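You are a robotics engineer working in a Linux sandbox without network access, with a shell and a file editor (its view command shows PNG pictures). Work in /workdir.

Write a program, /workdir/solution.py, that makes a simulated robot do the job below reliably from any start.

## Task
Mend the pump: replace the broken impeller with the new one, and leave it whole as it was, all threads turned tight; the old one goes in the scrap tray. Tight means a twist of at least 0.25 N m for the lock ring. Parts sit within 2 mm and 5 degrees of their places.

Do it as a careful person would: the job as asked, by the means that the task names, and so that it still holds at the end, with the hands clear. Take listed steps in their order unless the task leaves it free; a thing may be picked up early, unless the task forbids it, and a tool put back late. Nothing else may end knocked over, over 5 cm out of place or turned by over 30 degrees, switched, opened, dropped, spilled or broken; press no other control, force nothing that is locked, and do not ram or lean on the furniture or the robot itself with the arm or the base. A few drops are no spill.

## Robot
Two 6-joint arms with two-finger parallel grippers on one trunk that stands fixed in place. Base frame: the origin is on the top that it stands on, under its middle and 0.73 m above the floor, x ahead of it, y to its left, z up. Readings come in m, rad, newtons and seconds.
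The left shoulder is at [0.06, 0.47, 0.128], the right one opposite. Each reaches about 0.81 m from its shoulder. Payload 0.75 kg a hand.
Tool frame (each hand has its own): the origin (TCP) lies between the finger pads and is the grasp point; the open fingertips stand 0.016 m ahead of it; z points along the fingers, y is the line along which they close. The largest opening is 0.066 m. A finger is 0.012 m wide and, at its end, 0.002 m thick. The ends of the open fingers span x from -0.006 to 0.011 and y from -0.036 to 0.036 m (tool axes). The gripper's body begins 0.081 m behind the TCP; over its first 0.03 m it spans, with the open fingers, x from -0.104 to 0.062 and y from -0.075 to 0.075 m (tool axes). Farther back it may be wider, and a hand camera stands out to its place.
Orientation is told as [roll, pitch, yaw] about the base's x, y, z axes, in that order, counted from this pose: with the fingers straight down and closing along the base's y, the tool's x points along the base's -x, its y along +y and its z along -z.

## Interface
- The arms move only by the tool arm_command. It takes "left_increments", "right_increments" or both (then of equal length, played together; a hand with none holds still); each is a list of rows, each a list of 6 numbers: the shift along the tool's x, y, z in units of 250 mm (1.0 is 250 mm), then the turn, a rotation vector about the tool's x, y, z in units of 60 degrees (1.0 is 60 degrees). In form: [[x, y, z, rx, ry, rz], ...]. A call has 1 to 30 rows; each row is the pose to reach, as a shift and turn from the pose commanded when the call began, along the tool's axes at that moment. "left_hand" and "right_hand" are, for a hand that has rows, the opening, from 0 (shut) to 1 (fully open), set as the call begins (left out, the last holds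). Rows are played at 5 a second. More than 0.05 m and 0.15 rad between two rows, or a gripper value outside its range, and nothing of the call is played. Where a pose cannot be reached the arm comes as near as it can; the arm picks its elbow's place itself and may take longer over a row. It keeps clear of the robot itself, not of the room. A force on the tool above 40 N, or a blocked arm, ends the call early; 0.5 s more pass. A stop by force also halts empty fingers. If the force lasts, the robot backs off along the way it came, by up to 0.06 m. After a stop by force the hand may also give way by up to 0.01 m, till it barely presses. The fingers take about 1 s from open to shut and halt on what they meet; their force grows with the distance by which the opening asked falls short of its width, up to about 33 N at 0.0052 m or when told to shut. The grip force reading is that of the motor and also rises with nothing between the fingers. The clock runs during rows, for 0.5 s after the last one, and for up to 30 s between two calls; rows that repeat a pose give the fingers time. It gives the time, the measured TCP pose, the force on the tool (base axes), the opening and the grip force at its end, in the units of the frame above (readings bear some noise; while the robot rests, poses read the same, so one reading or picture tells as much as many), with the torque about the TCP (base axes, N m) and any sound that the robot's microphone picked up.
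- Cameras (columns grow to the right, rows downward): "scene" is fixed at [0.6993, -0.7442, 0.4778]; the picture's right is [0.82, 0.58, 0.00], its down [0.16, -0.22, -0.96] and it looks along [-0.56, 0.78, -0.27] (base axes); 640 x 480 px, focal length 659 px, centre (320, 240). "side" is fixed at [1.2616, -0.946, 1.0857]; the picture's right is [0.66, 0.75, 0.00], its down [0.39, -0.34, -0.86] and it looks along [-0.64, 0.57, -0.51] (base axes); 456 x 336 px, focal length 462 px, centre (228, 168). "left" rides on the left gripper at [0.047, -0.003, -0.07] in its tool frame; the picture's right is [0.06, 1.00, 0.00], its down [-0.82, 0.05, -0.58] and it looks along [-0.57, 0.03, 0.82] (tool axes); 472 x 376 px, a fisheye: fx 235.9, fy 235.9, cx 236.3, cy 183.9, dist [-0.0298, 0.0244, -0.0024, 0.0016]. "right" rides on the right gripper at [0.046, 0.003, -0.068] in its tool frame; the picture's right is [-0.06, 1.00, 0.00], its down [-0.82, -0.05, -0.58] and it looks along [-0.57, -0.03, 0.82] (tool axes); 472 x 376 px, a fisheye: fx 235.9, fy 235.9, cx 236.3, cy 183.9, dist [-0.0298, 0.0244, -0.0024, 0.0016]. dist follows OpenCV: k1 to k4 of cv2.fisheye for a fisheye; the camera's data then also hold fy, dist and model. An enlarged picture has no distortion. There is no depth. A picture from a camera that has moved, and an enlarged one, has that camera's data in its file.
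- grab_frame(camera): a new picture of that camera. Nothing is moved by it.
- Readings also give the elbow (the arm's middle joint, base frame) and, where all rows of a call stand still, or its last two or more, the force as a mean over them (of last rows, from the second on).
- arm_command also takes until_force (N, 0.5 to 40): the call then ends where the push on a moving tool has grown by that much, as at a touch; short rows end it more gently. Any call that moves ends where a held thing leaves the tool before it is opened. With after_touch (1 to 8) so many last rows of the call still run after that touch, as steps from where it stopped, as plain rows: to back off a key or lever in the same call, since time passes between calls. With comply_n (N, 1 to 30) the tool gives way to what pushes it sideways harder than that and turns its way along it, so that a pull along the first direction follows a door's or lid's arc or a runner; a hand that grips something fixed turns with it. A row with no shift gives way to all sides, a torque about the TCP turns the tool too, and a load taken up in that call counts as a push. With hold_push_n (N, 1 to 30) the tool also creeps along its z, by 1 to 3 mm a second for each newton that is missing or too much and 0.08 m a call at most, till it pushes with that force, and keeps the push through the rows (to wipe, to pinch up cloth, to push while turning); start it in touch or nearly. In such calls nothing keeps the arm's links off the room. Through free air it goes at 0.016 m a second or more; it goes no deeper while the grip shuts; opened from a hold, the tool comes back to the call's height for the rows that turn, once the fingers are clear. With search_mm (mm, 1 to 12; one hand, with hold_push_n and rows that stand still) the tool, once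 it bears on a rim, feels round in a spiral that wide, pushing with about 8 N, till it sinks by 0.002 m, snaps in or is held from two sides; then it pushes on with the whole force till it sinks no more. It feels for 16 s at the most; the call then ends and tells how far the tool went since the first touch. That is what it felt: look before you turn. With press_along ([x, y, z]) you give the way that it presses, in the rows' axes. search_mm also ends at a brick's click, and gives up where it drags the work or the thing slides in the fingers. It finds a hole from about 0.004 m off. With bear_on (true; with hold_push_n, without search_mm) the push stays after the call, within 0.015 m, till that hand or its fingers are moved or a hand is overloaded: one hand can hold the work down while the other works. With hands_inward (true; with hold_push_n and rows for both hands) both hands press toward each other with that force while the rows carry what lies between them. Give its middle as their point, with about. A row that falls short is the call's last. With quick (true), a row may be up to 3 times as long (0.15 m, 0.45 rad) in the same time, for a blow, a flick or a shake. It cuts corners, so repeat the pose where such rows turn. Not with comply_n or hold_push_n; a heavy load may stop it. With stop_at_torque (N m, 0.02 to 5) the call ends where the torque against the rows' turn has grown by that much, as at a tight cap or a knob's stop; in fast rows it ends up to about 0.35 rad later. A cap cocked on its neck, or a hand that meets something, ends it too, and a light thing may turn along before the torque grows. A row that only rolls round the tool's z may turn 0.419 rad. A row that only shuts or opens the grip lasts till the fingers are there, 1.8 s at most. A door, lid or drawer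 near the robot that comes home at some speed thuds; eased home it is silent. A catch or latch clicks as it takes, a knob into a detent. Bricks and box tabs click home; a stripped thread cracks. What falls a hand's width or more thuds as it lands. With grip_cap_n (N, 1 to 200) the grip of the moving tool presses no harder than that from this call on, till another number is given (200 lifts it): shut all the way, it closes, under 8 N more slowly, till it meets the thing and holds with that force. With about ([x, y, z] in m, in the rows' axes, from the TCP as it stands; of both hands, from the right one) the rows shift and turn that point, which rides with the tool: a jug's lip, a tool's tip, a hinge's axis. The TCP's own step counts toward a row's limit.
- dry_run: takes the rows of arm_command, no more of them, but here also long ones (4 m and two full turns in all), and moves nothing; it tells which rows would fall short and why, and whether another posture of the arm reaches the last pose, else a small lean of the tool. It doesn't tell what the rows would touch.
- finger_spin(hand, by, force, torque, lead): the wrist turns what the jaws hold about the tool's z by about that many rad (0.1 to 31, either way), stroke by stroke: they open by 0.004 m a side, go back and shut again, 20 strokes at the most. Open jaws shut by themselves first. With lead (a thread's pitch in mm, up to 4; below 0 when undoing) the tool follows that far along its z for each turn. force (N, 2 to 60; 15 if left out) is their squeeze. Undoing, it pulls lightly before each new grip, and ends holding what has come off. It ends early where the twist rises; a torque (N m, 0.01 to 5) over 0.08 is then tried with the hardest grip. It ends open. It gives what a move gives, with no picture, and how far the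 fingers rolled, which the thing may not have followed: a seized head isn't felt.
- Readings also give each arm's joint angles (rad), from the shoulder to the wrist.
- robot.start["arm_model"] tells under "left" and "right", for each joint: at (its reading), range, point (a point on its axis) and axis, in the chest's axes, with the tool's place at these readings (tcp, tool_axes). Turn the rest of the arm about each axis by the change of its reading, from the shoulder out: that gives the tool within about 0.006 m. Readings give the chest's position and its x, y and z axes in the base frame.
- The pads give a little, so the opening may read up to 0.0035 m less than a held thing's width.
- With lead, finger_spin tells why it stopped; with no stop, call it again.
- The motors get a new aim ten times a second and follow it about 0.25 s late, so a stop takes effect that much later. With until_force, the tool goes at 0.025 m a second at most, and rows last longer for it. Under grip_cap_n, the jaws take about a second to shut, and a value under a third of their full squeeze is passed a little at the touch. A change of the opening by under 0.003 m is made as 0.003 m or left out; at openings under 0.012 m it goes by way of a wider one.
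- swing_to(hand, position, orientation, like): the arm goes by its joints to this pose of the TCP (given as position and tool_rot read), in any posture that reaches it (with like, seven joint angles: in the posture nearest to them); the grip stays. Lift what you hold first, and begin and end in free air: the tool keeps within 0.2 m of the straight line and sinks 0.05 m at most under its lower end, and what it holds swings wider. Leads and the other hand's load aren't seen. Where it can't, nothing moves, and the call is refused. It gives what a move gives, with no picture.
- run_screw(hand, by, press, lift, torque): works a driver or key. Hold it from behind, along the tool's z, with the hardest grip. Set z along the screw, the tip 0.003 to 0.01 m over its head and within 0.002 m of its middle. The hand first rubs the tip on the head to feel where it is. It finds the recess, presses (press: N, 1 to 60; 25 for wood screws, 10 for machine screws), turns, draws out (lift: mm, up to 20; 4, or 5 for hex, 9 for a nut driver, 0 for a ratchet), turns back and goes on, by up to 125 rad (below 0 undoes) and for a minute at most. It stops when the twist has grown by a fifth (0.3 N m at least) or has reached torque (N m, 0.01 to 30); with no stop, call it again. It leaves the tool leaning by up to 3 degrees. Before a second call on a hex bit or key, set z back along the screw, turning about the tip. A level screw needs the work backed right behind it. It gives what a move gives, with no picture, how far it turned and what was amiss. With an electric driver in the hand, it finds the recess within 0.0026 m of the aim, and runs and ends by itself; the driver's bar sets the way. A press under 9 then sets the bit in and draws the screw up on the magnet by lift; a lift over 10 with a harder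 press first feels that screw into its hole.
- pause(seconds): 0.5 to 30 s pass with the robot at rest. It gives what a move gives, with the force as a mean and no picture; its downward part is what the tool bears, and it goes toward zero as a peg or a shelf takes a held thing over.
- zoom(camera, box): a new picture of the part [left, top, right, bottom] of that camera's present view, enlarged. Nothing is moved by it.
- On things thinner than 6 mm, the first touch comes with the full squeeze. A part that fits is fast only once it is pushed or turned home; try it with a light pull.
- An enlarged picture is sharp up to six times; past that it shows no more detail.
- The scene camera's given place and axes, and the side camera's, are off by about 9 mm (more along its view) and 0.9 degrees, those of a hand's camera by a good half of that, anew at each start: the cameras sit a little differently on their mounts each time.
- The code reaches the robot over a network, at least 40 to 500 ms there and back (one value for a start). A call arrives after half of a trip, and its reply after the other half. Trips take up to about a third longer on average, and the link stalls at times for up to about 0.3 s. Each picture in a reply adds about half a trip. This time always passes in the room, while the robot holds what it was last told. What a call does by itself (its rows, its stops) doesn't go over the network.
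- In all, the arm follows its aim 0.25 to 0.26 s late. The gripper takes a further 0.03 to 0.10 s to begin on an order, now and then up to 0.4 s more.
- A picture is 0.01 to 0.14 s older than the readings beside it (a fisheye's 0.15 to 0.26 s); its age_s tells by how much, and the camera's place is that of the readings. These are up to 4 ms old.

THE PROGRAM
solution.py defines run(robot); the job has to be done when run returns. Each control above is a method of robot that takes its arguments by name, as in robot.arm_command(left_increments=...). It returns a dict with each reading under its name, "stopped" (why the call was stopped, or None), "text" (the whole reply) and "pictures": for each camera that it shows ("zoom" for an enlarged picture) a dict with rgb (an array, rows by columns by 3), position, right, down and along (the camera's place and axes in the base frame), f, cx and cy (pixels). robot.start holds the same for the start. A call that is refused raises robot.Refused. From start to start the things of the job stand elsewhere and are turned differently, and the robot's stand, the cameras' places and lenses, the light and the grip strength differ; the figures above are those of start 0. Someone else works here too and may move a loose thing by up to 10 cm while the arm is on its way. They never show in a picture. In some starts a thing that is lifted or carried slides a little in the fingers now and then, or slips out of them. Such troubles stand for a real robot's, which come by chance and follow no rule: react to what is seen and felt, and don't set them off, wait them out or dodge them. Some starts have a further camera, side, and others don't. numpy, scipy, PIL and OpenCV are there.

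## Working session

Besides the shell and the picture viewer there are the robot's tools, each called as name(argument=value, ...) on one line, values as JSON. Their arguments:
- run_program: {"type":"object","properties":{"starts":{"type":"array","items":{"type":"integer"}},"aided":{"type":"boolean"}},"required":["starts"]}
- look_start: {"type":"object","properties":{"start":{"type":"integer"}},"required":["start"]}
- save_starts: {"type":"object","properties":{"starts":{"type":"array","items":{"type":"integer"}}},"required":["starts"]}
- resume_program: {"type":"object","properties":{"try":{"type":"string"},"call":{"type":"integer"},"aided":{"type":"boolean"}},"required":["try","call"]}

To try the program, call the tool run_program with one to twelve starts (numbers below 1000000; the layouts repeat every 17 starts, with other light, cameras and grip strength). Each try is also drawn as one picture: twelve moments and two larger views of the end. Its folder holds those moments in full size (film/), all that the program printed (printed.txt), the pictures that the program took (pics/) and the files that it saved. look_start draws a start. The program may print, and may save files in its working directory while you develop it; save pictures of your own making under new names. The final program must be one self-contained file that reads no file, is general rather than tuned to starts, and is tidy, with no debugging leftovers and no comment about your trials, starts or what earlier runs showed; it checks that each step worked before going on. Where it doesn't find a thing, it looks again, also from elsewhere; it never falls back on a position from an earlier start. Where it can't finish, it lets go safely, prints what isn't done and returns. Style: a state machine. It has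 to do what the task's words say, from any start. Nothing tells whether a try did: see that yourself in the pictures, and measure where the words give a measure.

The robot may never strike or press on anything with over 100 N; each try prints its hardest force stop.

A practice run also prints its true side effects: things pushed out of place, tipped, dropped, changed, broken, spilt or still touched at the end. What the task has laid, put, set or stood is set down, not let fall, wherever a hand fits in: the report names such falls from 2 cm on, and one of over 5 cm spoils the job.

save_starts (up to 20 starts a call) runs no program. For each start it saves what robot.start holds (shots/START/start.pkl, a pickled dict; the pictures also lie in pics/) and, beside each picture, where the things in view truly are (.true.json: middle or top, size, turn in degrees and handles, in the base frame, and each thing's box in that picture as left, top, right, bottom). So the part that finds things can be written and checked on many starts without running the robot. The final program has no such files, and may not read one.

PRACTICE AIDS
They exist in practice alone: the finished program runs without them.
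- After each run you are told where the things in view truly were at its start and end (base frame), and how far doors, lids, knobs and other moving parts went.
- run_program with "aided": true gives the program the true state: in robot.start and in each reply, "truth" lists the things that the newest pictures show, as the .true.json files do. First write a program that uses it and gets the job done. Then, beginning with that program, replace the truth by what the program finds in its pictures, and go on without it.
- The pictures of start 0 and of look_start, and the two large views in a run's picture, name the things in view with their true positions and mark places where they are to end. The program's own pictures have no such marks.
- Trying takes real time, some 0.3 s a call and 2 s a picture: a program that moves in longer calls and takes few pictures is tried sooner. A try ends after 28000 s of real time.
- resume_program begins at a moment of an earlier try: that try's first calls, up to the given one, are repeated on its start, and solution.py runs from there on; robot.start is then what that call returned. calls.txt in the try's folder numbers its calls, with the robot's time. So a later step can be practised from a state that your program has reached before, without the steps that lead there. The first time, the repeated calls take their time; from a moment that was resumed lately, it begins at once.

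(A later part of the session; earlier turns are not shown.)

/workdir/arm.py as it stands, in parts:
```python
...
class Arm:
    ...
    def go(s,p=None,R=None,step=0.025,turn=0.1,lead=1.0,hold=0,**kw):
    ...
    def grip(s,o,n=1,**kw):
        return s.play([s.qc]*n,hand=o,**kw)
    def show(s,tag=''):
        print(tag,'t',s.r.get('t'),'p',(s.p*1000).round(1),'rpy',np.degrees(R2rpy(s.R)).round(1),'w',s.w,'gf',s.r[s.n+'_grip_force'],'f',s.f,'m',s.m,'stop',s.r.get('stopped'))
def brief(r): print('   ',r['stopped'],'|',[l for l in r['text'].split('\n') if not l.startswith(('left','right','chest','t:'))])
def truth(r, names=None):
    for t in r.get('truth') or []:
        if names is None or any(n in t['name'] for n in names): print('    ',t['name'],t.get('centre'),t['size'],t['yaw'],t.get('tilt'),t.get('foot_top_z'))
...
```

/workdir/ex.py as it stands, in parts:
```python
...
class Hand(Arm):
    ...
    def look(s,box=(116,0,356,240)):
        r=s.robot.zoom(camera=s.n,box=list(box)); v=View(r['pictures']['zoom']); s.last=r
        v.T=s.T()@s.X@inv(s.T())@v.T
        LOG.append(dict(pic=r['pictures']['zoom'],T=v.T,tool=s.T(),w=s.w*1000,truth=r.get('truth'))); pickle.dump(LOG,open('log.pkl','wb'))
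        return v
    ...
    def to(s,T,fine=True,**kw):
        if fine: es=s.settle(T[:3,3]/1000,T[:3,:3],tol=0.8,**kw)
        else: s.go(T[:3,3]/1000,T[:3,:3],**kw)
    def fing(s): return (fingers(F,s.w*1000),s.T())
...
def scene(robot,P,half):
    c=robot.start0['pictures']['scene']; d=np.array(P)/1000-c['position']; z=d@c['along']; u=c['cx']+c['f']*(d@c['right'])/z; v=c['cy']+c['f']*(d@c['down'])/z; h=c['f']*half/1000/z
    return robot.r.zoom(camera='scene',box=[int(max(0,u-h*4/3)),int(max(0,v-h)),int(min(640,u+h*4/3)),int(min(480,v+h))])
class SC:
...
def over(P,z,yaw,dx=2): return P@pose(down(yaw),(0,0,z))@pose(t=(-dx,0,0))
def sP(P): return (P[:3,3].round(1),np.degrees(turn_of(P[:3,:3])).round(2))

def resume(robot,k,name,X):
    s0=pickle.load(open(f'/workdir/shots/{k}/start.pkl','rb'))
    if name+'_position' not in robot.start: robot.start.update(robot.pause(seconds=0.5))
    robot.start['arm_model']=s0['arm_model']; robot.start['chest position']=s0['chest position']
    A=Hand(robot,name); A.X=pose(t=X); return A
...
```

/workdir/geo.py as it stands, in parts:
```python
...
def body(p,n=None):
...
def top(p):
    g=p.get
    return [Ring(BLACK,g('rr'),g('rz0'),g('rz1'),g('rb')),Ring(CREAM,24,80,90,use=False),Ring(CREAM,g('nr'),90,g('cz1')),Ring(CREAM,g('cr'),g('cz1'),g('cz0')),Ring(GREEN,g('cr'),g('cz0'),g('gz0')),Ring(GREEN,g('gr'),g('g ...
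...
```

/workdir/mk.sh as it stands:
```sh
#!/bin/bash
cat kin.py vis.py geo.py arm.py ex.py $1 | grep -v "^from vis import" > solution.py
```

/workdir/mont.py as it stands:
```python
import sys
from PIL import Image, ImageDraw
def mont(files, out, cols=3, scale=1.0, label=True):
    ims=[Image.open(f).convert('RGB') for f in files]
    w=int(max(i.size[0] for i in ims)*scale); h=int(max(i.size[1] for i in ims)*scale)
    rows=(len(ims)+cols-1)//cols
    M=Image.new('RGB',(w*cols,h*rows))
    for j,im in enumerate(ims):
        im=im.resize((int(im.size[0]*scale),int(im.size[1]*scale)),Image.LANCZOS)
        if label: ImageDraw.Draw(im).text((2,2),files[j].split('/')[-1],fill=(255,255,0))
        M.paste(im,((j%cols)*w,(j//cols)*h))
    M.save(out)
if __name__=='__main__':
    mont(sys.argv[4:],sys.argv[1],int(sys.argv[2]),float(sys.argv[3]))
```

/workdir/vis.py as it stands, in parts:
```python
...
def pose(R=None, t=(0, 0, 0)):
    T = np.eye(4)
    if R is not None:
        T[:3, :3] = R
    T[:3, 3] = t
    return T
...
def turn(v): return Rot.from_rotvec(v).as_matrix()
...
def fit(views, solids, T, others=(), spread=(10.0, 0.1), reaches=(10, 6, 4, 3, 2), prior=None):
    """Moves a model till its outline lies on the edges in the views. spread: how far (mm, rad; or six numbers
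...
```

```bash
cd /workdir; cat runs/011*/printed.txt | tr -s ' ' | sed 's/\[0.0[0-9]*, 0.0[0-9]*, 0.0[0-9]*\]//; s/\[0.15, 0.11, 0.075\]//' | head -40
```

```text
(array([188.5, 45.8, -2.4]), array([ 0.08, -2.15, -1.41])) 0.7618107795715332
in tool [-1.1 -0. 9.6 1. ] (array([187.3, 45.9, -1.4]), array([ 0.14, -2.1 , -1.53])) 0.6534959673881531
gripped t 49.1 p [184.5 46.5 90.4] rpy [ 0.5 1.8 -155.1] w 0.0588 gf 33.1 f [-0.6 -0.3 -0.1] m [-0.35 -0.27 -0.01] stop None
turned t 51.7 p [185.8 46.7 91.5] rpy [ 0.1 -1.9 4.5] w 0.0588 gf 32.8 f [-0.9 1.2 0.5] m [-0.38 -0.02 -0.11] stop None
 None | []
open t 53.0 p [185.5 46.4 91.8] rpy [ 0. -1.8 5.1] w 0.066 gf 0.0 f [ 1. 0.9 -1.2] m [ 0.01 -0.06 -0.06] stop None
 pump cover [0.185, 0.05, 0.105]  90.0 0 [0.084, 0.126]
 slip ring [0.185, 0.05, 0.091]  90.0 0 [0.088, 0.093]
 lock ring [0.185, 0.05, 0.083]  -110.0 0 [0.068, 0.098]
 pump body [0.185, 0.05, 0.038]  90.0 0 [0.0, 0.075]
in tool [-1.5 -1.1 11.6 1. ] (array([187.1, 45.7, -1.2]), array([ 0.15, -2.11, -2.65])) 0.697620689868927
gripped t 56.7 p [184.9 46.4 92.4] rpy [ 0.5 1.7 -154.9] w 0.0588 gf 33.0 f [-0.7 0.4 0.2] m [-0.24 -0.21 0. ] stop None
turned t 59.3 p [185.2 46.8 93.1] rpy [ 0.1 -1.8 4.8] w 0.0588 gf 33.2 f [0.2 0.7 3.9] m [-0.11 0.19 -0.04] stop None
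 None | []
open t 60.5 p [185.1 45.9 93.3] rpy [-0.2 -1.8 5.2] w 0.066 gf 0.0 f [ 0.2 0.7 -1.8] m [ 0.08 -0.03 -0.01] stop None
 pump cover [0.185, 0.05, 0.105]  90.0 0 [0.084, 0.126]
 slip ring [0.185, 0.05, 0.091]  90.0 0 [0.088, 0.093]
 lock ring [0.185, 0.05, 0.085]  50.0 0 [0.07, 0.1]
 pump body [0.185, 0.05, 0.038]  90.0 0 [0.0, 0.075]
in tool [-1.1 -0.8 12.9 1. ] (array([187.4, 45.8, -1.2]), array([ 0.15, -2.13, -2.2 ])) 0.6521475911140442
gripped t 64.8 p [184.6 46.2 93.9] rpy [ 0.6 1.6 -154.7] w 0.0588 gf 33.2 f [-2. 5.6 0. ] m [-0.3 0. 0.08] stop None
turned t 67.4 p [185.5 46.9 94.7] rpy [ 0. -1.9 4.8] w 0.0588 gf 32.6 f [0.9 3.5 5.6] m [-0.22 0.11 -0.05] stop None
 None | []
open t 68.6 p [185.6 45.5 94.7] rpy [-0.4 -1.9 5.5] w 0.066 gf 0.0 f [ 0.7 -1.7 -1. ] m [ 0.17 -0.01 -0.03] stop None
 pump cover [0.185, 0.05, 0.105]  90.0 0 [0.084, 0.126]
 slip ring [0.185, 0.05, 0.091]  90.0 0 [0.088, 0.093]
 lock ring [0.185, 0.05, 0.086]  -151.0 0 [0.071, 0.101]
 pump body [0.185, 0.05, 0.038]  90.0 0 [0.0, 0.075]
in tool [-1.2 -1.4 14.9 1. ] (array([187.6, 45.6, -1.6]), array([ 0.15, -2.11, -2.24])) 0.5999552607536316
gripped t 72.9 p [184.5 45.9 95.1] rpy [ 0.8 1.7 -155. ] w 0.0588 gf 32.9 f [ 0.6 0.7 -1.2] m [ 0.22 0.27 -0.02] stop None
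turned t 75.5 p [186.2 46.3 96.1] rpy [-0.1 -2. 4.5] w 0.0588 gf 32.6 f [-1.6 6.2 3.9] m [-0.12 -0.02 -0.09] stop None
 None | []
open t 76.7 p [186.5 44.3 96.1] rpy [-0.8 -2.1 5.5] w 0.066 gf 0.0 f [ 1.2 -2.4 1.1] m [0.04 0.04 0.02] stop None
 pump cover [0.185, 0.05, 0.105]  90.0 0 [0.084, 0.126]
 slip ring [0.185, 0.05, 0.091]  90.0 0 [0.088, 0.093]
 lock ring [0.185, 0.05, 0.087]  10.0 0 [0.072, 0.102]
 pump body [0.185, 0.05, 0.038]  90.0 0 [0.0, 0.075]
in tool [-0.4 -1.6 15.6 1. ] (array([188.4, 45.9, -1.3]), array([ 0.2 , -2.24, -2.8 ])) 0.5787109732627869
gripped t 81.0 p [184.1 45.8 95.7] rpy [ 0.9 1.7 -154.9] w 0.0581 gf 33.0 f [-1.4 3.8 -0.8] m [-0.11 0.01 0.03] stop None
turned t 83.6 p [186.8 46.4 96.9] rpy [-0.2 -2.2 4.5] w 0.0581 gf 33.0 f [-0.2 4.1 5.4] m [ 0.18 0.03 -0.05] stop None
```

```bash
cd /workdir; tail -3 runs/011*/calls.txt
cat > e9.py <<'EOF'
def run(robot):
    A=resume(robot,0,'left',(3.8,0.3,-10)); sc=SC(robot,0); yaw=-1.28
    P=pose(turn(np.radians([0.38,-1.71,-1.19])),(189.4,46.9,-2.3)); S=body(G)+top({**G,'rz0':73.5,'rz1':104})
    A.go(A.p+[0,0,0.05],step=0.004)
    A.to(over(P,146,yaw));  P,sh=fit([A.look()],S,P,[A.fing()],spread=(5,0.03)); print(sP(P),sh)
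    A.to(over(P,146,yaw)); A.grip(0,n=2); A.show('grip')
    for z in (152,160,172,200):
        A.to(over(P,z,yaw),step=0.003,fine=False); A.show(z); brief(A.r); A.look()
        r=scene(sc,(185,50,120),75); truth(r)
EOF
./mk.sh e9.py
```

```text
81 92.5 s arm_command
82 92.6 s zoom
83 94.7 s arm_command
```

resume_program(try="runs/011_start0", call=83, aided=true)

```text
start 0: the program ran to its end; ended at 119 s after 24 calls; force stops 0; side effects: dp strainer is still touched; picture: runs/012_start0/film.png
truly, at the start (base frame, m): new impeller middle [0.167, -0.095, 0.041], turned 113.0 degrees; pump cover middle [0.185, 0.05, 0.105], turned 90.0 degrees; slip ring middle [0.185, 0.05, 0.09], turned 90.0 degrees; lock ring middle [0.185, 0.05, 0.082], turned 90.0 degrees; inlet strainer middle [0.185, 0.05, 0.133], turned 90.0 degrees; scrap tray top [0.151, 0.262, 0.004], turned 66.0 degrees; scrap tray middle [0.151, 0.262, 0.018], turned 66.0 degrees; pump body middle [0.185, 0.05, 0.038], turned 90.0 degrees; pump parts board middle [0.13, -0.212, 0.019], turned 95.0 degrees
truly, at the end (base frame, m): new impeller middle [0.167, -0.095, 0.041], turned 113.0 degrees; wear plate middle [0.186, 0.05, 0.08], turned 91.0 degrees; sealing ring middle [0.185, 0.051, 0.081], turned 91.0 degrees; pump cover middle [0.183, 0.05, 0.158], turned 90.0 degrees; lock ring middle [0.184, 0.048, 0.135], turned -27.0 degrees; inlet strainer middle [0.182, 0.052, 0.186], turned 90.0 degrees; broken impeller middle [0.185, 0.05, 0.056], turned 90.0 degrees; scrap tray top [0.151, 0.262, 0.004], turned 66.0 degrees; pump body middle [0.186, 0.049, 0.038], turned 90.0 degrees; scrap tray middle [0.151, 0.262, 0.018], turned 66.0 degrees; pump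 parts board middle [0.13, -0.212, 0.019], turned 95.0 degrees; pump leaflet middle [-0.182, 0.064, 0.133], turned 97.0 degrees
0.144] [0.044, 0.044, 0.038] 90.0 3 [0.124, 0.165]
     scrap tray None [0.15, 0.12] 66.0 None None
     pump body [0.186, 0.049, 0.038] [0.15, 0.11, 0.075] 90.0 0 [0.0, 0.075]
     scrap tray [0.151, 0.262, 0.018] [0.16, 0.13, 0.035] 66.0 0 [0.0, 0.035]
     pump parts board [0.13, -0.212, 0.019] [0.26, 0.28, 0.038] 95.0 0 [0.0, 0.038]
     pump leaflet [-0.182, 0.064, 0.133] [0.42, 0.193, 0.265] 97.0 0 [0.0, 0.265]
172 t 115.7 p [185.3  44.1 169. ] rpy [  1.8   0.5 -75. ] w 0.0428 gf 32.9 f [ 0.   0.  -4.7] m [-0.14 -0.12 -0.01] stop None
    None | []
     new impeller [0.167, -0.095, 0.041] [0.036, 0.036, 0.064] 113.0 0 [0.009, 0.073]
     wear plate [0.186, 0.05, 0.08] [0.05, 0.05, 0.02] 91.0 0 [0.07, 0.09]
     sealing ring [0.185, 0.051, 0.081] [0.05, 0.05, 0.006] 91.0 0 [0.078, 0.084]
     pump cover [0.184, 0.051, 0.13] [0.05, 0.05, 0.042] 90.0 3 [0.108, 0.153]
     lock ring [0.185, 0.049, 0.107] [0.06, 0.06, 0.03] -26.0 3 [0.09, 0.125]
     inlet strainer [0.184, 0.053, 0.158] [0.044, 0.044, 0.038] 90.0 3 [0.138, 0.179]
     scrap tray None [0.15, 0.12] 66.0 None None
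     pump body [0.186, 0.049, 0.038] [0.15, 0.11, 0.075] 90.0 0 [0.0, 0.075]
     scrap tray [0.151, 0.262, 0.018] [0.16, 0.13, 0.035] 66.0 0 [0.0, 0.035]
     pump parts board [0.13, -0.212, 0.019] [0.26, 0.28, 0.038] 95.0 0 [0.0, 0.038]
     pump leaflet [-0.182, 0.064, 0.133] [0.42, 0.193, 0.265] 97.0 0 [0.0, 0.265]
200 t 118.7 p [183.9  43.3 196.5] rpy [  1.8   0.  -75.2] w 0.0428 gf 32.8 f [ 0.9 -0.4 -4.4] m [-0.17  0.02  0.  ] stop None
    None | []
     new impeller [0.167, -0.095, 0.041] [0.036, 0.036, 0.064] 113.0 0 [0.009, 0.073]
     wear plate [0.186, 0.05, 0.08] [0.05, 0.05, 0.02] 91.0 0 [0.07, 0.09]
     sealing ring [0.185, 0.051, 0.081] [0.05, 0.05, 0.006] 91.0 0 [0.078, 0.084]
     pump cover [0.183, 0.05, 0.158] [0.05, 0.05, 0.042] 90.0 4 [0.135, 0.181]
     lock ring [0.184, 0.048, 0.135] [0.06, 0.06, 0.03] -27.0 4 [0.117, 0.153]
     inlet strainer [0.182, 0.052, 0.186] [0.044, 0.044, 0.038] 90.0 4 [0.165, 0.207]
     broken impeller [0.185, 0.05, 0.056] [0.036, 0.036, 0.064] 90.0 0 [0.024, 0.088]
     scrap tray None [0.15, 0.12] 66.0 None None
     pump body [0.186, 0.049, 0.038] [0.15, 0.11, 0.075] 90.0 0 [0.0, 0.075]
     scrap tray [0.151, 0.262, 0.018] [0.16, 0.13, 0.035] 66.0 0 [0.0, 0.035]
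     pump parts board [0.13, -0.212, 0.019] [0.26, 0.28, 0.038] 95.0 0 [0.0, 0.038]
     pump leaflet [-0.182, 0.064, 0.133] [0.42, 0.193, 0.265] 97.0 0 [0.0, 0.265]
```

```bash
cd /workdir; grep -v "tray\|board\|leaflet\|new imp" runs/012*/printed.txt | tr -s ' ' | head -50;  python3 mont.py /tmp/a.png 3 1 $(ls runs/012*/pics/*zoom.png | tail -6)
```

```text
(array([190.4, 47.9, -3.1]), array([ 0.7 , -1.79, -1.62])) 0.6277363300323486
grip t 110.8 p [187.2 40.7 144.4] rpy [ 1.7 -0.6 -74.9] w 0.0428 gf 32.8 f [ 0.9 -5.7 0.6] m [-0.01 -0.02 0.05] stop None
152 t 111.9 p [186.5 44.1 146.4] rpy [ 1.9 0.2 -75.1] w 0.0428 gf 33.5 f [ 0.7 -4.3 -4.3] m [-0.35 -0.03 0.01] stop None
 None | []
 pump cover [0.185, 0.052, 0.108] [0.05, 0.05, 0.042] 90.0 2 [0.085, 0.13]
 slip ring [0.185, 0.051, 0.093] [0.05, 0.049, 0.005] 90.0 2 [0.089, 0.097]
 lock ring [0.185, 0.05, 0.09] [0.06, 0.06, 0.03] -28.0 2 [0.074, 0.106]
 inlet strainer [0.185, 0.053, 0.136] [0.044, 0.044, 0.038] 90.0 2 [0.116, 0.156]
 pump body [0.186, 0.049, 0.038] [0.15, 0.11, 0.075] 90.0 0 [0.0, 0.075]
160 t 113.7 p [184.9 46.5 154.9] rpy [ 2.2 0.9 -75. ] w 0.0428 gf 33.2 f [-0.4 0. -5.5] m [-0.15 -0.07 -0.04] stop None
 None | []
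 wear plate [0.186, 0.05, 0.08] [0.05, 0.05, 0.02] 91.0 0 [0.07, 0.09]
 pump cover [0.184, 0.054, 0.116] [0.05, 0.05, 0.042] 90.0 3 [0.094, 0.139]
 lock ring [0.185, 0.052, 0.093] [0.06, 0.06, 0.03] -26.0 3 [0.076, 0.11]
 inlet strainer [0.183, 0.055, 0.144] [0.044, 0.044, 0.038] 90.0 3 [0.124, 0.165]
 pump body [0.186, 0.049, 0.038] [0.15, 0.11, 0.075] 90.0 0 [0.0, 0.075]
172 t 115.7 p [185.3 44.1 169. ] rpy [ 1.8 0.5 -75. ] w 0.0428 gf 32.9 f [ 0. 0. -4.7] m [-0.14 -0.12 -0.01] stop None
 None | []
 wear plate [0.186, 0.05, 0.08] [0.05, 0.05, 0.02] 91.0 0 [0.07, 0.09]
 sealing ring [0.185, 0.051, 0.081] [0.05, 0.05, 0.006] 91.0 0 [0.078, 0.084]
 pump cover [0.184, 0.051, 0.13] [0.05, 0.05, 0.042] 90.0 3 [0.108, 0.153]
 lock ring [0.185, 0.049, 0.107] [0.06, 0.06, 0.03] -26.0 3 [0.09, 0.125]
 inlet strainer [0.184, 0.053, 0.158] [0.044, 0.044, 0.038] 90.0 3 [0.138, 0.179]
 pump body [0.186, 0.049, 0.038] [0.15, 0.11, 0.075] 90.0 0 [0.0, 0.075]
200 t 118.7 p [183.9 43.3 196.5] rpy [ 1.8 0. -75.2] w 0.0428 gf 32.8 f [ 0.9 -0.4 -4.4] m [-0.17 0.02 0. ] stop None
 None | []
 wear plate [0.186, 0.05, 0.08] [0.05, 0.05, 0.02] 91.0 0 [0.07, 0.09]
 sealing ring [0.185, 0.051, 0.081] [0.05, 0.05, 0.006] 91.0 0 [0.078, 0.084]
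 pump cover [0.183, 0.05, 0.158] [0.05, 0.05, 0.042] 90.0 4 [0.135, 0.181]
 lock ring [0.184, 0.048, 0.135] [0.06, 0.06, 0.03] -27.0 4 [0.117, 0.153]
 inlet strainer [0.182, 0.052, 0.186] [0.044, 0.044, 0.038] 90.0 4 [0.165, 0.207]
 broken impeller [0.185, 0.05, 0.056] [0.036, 0.036, 0.064] 90.0 0 [0.024, 0.088]
 pump body [0.186, 0.049, 0.038] [0.15, 0.11, 0.075] 90.0 0 [0.0, 0.075]
```

View /tmp/a.png

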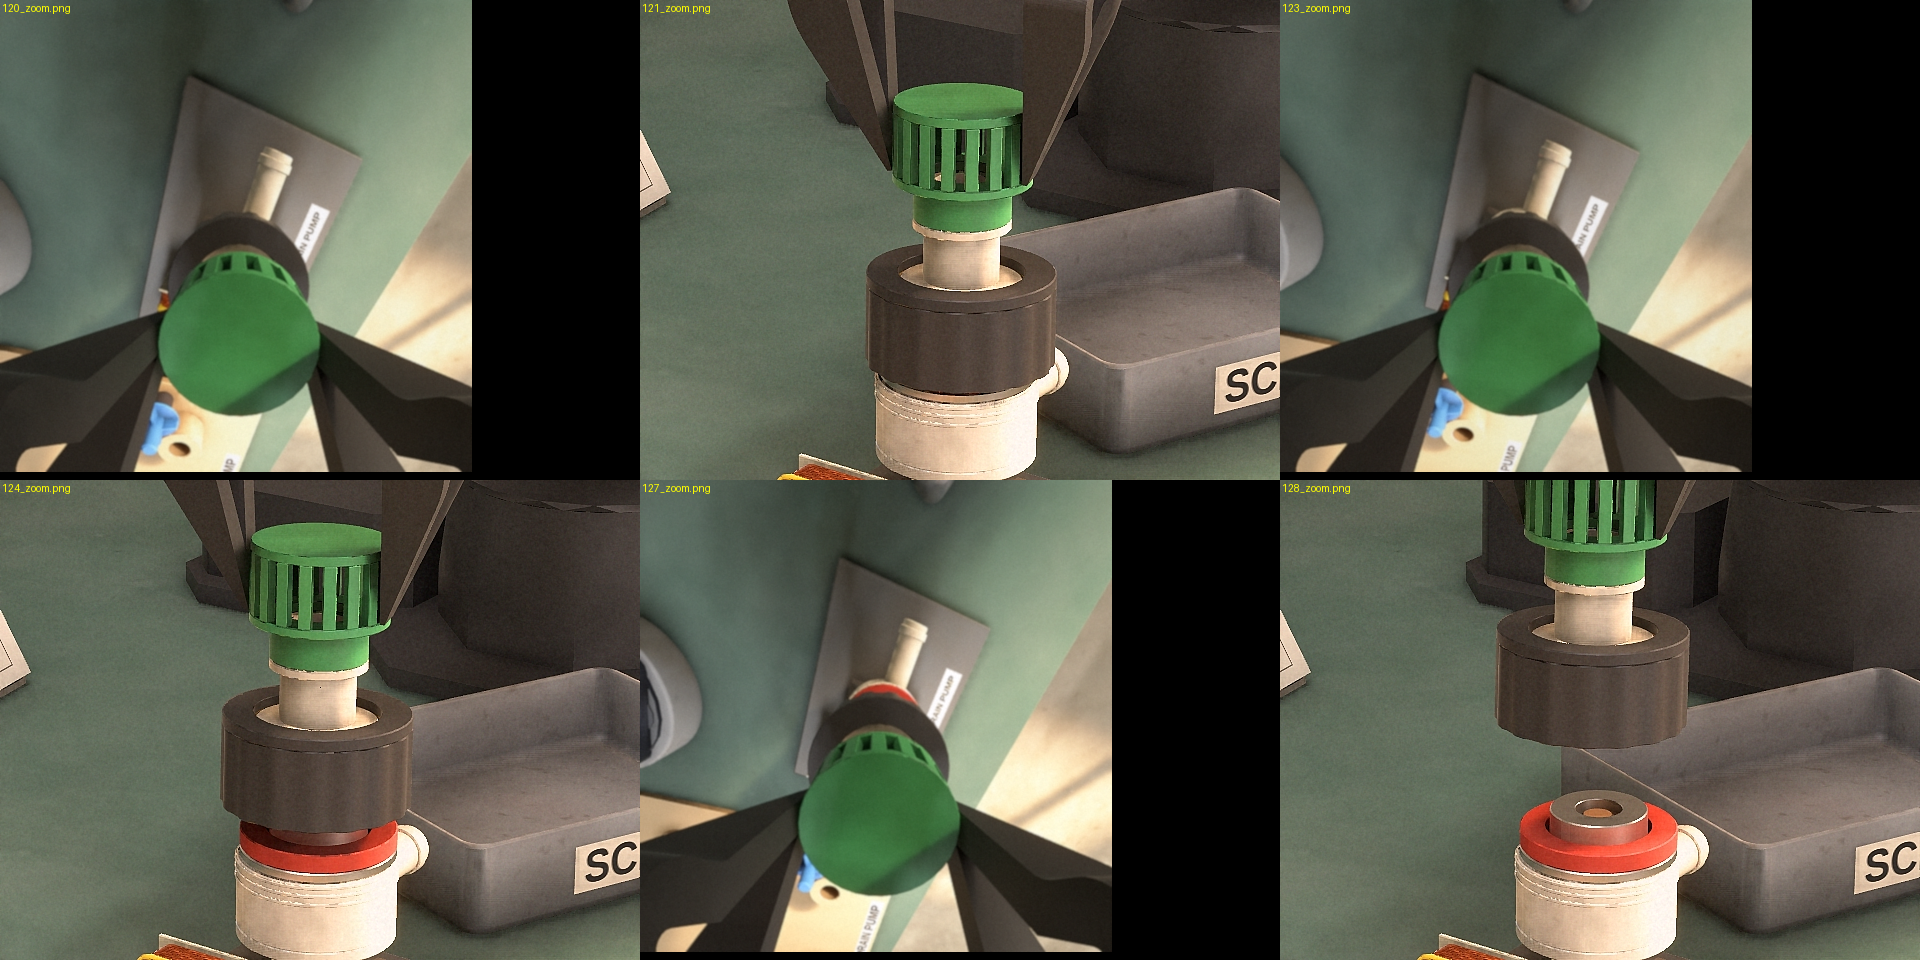

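```bash
cd /workdir && ls && cat kin.py arm.py
```

```text
arm.py
dev.py
e1.py
e2.py
e3.py
e4.py
e5.py
e6.py
e7.py
e8.py
e9.py
ex.py
geo.py
kin.py
lib0.py
mk.sh
mont.py
pics
runs
shots
solution.py
start0
vis.py
import numpy as np
from scipy.spatial.transform import Rotation as Rot
R0 = np.diag([-1.0, 1.0, -1.0])
def rpy2R(rpy): return Rot.from_euler('xyz', rpy).as_matrix() @ R0
def R2rpy(R): return Rot.from_matrix(R @ R0).as_euler('xyz')
def down(yaw): return rpy2R([0,0,yaw])
def rv2R(v): return Rot.from_rotvec(v).as_matrix()
def R2rv(R): return Rot.from_matrix(R).as_rotvec()
J6=[0,1,3,4,5,6]
class Chain:
    def __init__(s, start, name):
        m=start['arm_model'][name]; c=np.array(start['chest position'])
        s.at=np.array(m['at'])[J6]; s.pt=np.array(m['point'])[J6]+c; s.ax=np.array(m['axis'])[J6]
        s.ax/=np.linalg.norm(s.ax,axis=1)[:,None]
        s.rng=np.array(m['range'])[J6]; s.tcp=np.array(m['tcp'])+c
        s.R=Rot.from_matrix(np.array(m['tool_axes']).T).as_matrix()
    def fk(s,q,jac=False):
        R=np.eye(3); t=np.zeros(3); A=[];P=[]
        for i in range(6):
            A.append(R@s.ax[i]); P.append(R@s.pt[i]+t)
            Ri=rv2R(s.ax[i]*(q[i]-s.at[i])); t=t+R@(s.pt[i]-Ri@s.pt[i]); R=R@Ri
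        p=R@s.tcp+t
        if not jac: return p,R@s.R
        return p,R@s.R,np.array([np.r_[np.cross(a,p-o),a] for a,o in zip(A,P)]).T
    def ik(s,p,R,q):
        q=np.array(q,float)
        for _ in range(60):
            p1,R1,J=s.fk(q,True); e=np.r_[p-p1,R2rv(R@R1.T)]
            if np.abs(e).max()<1e-6: break
            d=np.linalg.solve(J.T@J+1e-6*np.eye(6),J.T@e); q+=d*min(1,0.3/np.abs(d).max())
        return q
BAND=np.array([3.5,14.0,5.5,4.0,5.5,5.0])*1e-3
class Arm:
    def __init__(s, robot, name):
        s.robot=robot; s.n=name; s.C=Chain(robot.start,name)
        s.q=np.array(robot.start[name+'_joint angles'])[J6]
        s.read(robot.start)
        s.qc=s.q.copy(); s.mid=np.zeros(6); s.side=np.zeros(6)
    def read(s, r):
        s.r=r
        s.p=np.array(r[s.n+'_position']); s.R=rpy2R(r[s.n+'_tool_rot']); s.w=r[s.n+'_width']; s.f=np.array(r[s.n+'_force']); s.m=np.array(r[s.n+'_moment'])
        s.q=s.C.ik(s.p,s.R,np.array(r[s.n+'_joint angles'])[J6])
        return r
    def play(s,qs,hand=None,**kw):
        while qs:
            part,qs=qs[:30],qs[30:]
            p0,R0_=s.C.fk(s.qc); rows=[]
            for q in part:
                p,R=s.C.fk(q); rows.append([float(x) for x in np.r_[R0_.T@(p-p0)/0.25,R2rv(R0_.T@R)/np.radians(60)]])
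            a={s.n+'_increments':rows}
            if hand is not None: a[s.n+'_hand']=float(hand)
            r=s.robot.arm_command(**a,**kw); s.qc=part[-1].copy(); s.read(r)
            if r['stopped']:
                print('STOPPED',r['stopped']); s.qc=s.q.copy(); s.side=np.zeros(6); break
        return r
    def go(s,p=None,R=None,step=0.025,turn=0.1,lead=1.0,hold=0,**kw):
        p=s.p if p is None else np.array(p,float); R=s.R if R is None else R
        rv=R2rv(R@s.R.T); n=max(1,int(np.ceil(max(np.linalg.norm(p-s.p)/step,np.linalg.norm(rv)/turn))))
        q=s.q.copy(); q0=s.q.copy(); off=s.qc-s.q; qs=[]; anchor=q.copy(); run=np.zeros(6); side=s.side.copy()
        for k in range(1,n+1):
            qn=s.C.ik(s.p+(p-s.p)*k/n,rv2R(rv*k/n)@s.R,q)
            d=qn-anchor
            for j in range(6):
                if abs(d[j])>0.0008:
                    sg=np.sign(d[j])
                    if sg!=side[j]: off[j]=s.mid[j]+sg*BAND[j]*lead; run[j]=0
                    side[j]=sg; anchor[j]=qn[j]; run[j]+=abs(d[j])
            q=qn; qs.append(q+off)
        r=s.play(qs+[qs[-1]]*hold,**kw)
        s.err=np.r_[(s.p-p)*1000,np.degrees(R2rv(s.R@R.T))]
        if r['stopped']: return r
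        s.side=side
        for j in range(6):
            if run[j]>0.002 and abs(s.q[j]-q0[j])>0.001: s.mid[j]+=0.7*((s.qc[j]-s.q[j])-side[j]*BAND[j]-s.mid[j])
        s.err=np.r_[(s.p-p)*1000,np.degrees(R2rv(s.R@R.T))]
        return r
    def settle(s,p,R,tol=0.6,n=5,**kw):
        s.go(p,R,**kw); es=[s.err]
        for k in range(n):
            if np.abs(s.err[:3]).max()<tol and np.abs(s.err[3:]).max()<0.3: break
            s.go(p,R,lead=0.8); es.append(s.err)
        return es
    def grip(s,o,n=1,**kw):
        return s.play([s.qc]*n,hand=o,**kw)
    def show(s,tag=''):
        print(tag,'t',s.r.get('t'),'p',(s.p*1000).round(1),'rpy',np.degrees(R2rpy(s.R)).round(1),'w',s.w,'gf',s.r[s.n+'_grip_force'],'f',s.f,'m',s.m,'stop',s.r.get('stopped'))
def brief(r): print('   ',r['stopped'],'|',[l for l in r['text'].split('\n') if not l.startswith(('left','right','chest','t:'))])
def truth(r, names=None):
    for t in r.get('truth') or []:
        if names is None or any(n in t['name'] for n in names): print('    ',t['name'],t.get('centre'),t['size'],t['yaw'],t.get('tilt'),t.get('foot_top_z'))
np.set_printoptions(suppress=True,linewidth=200)
```

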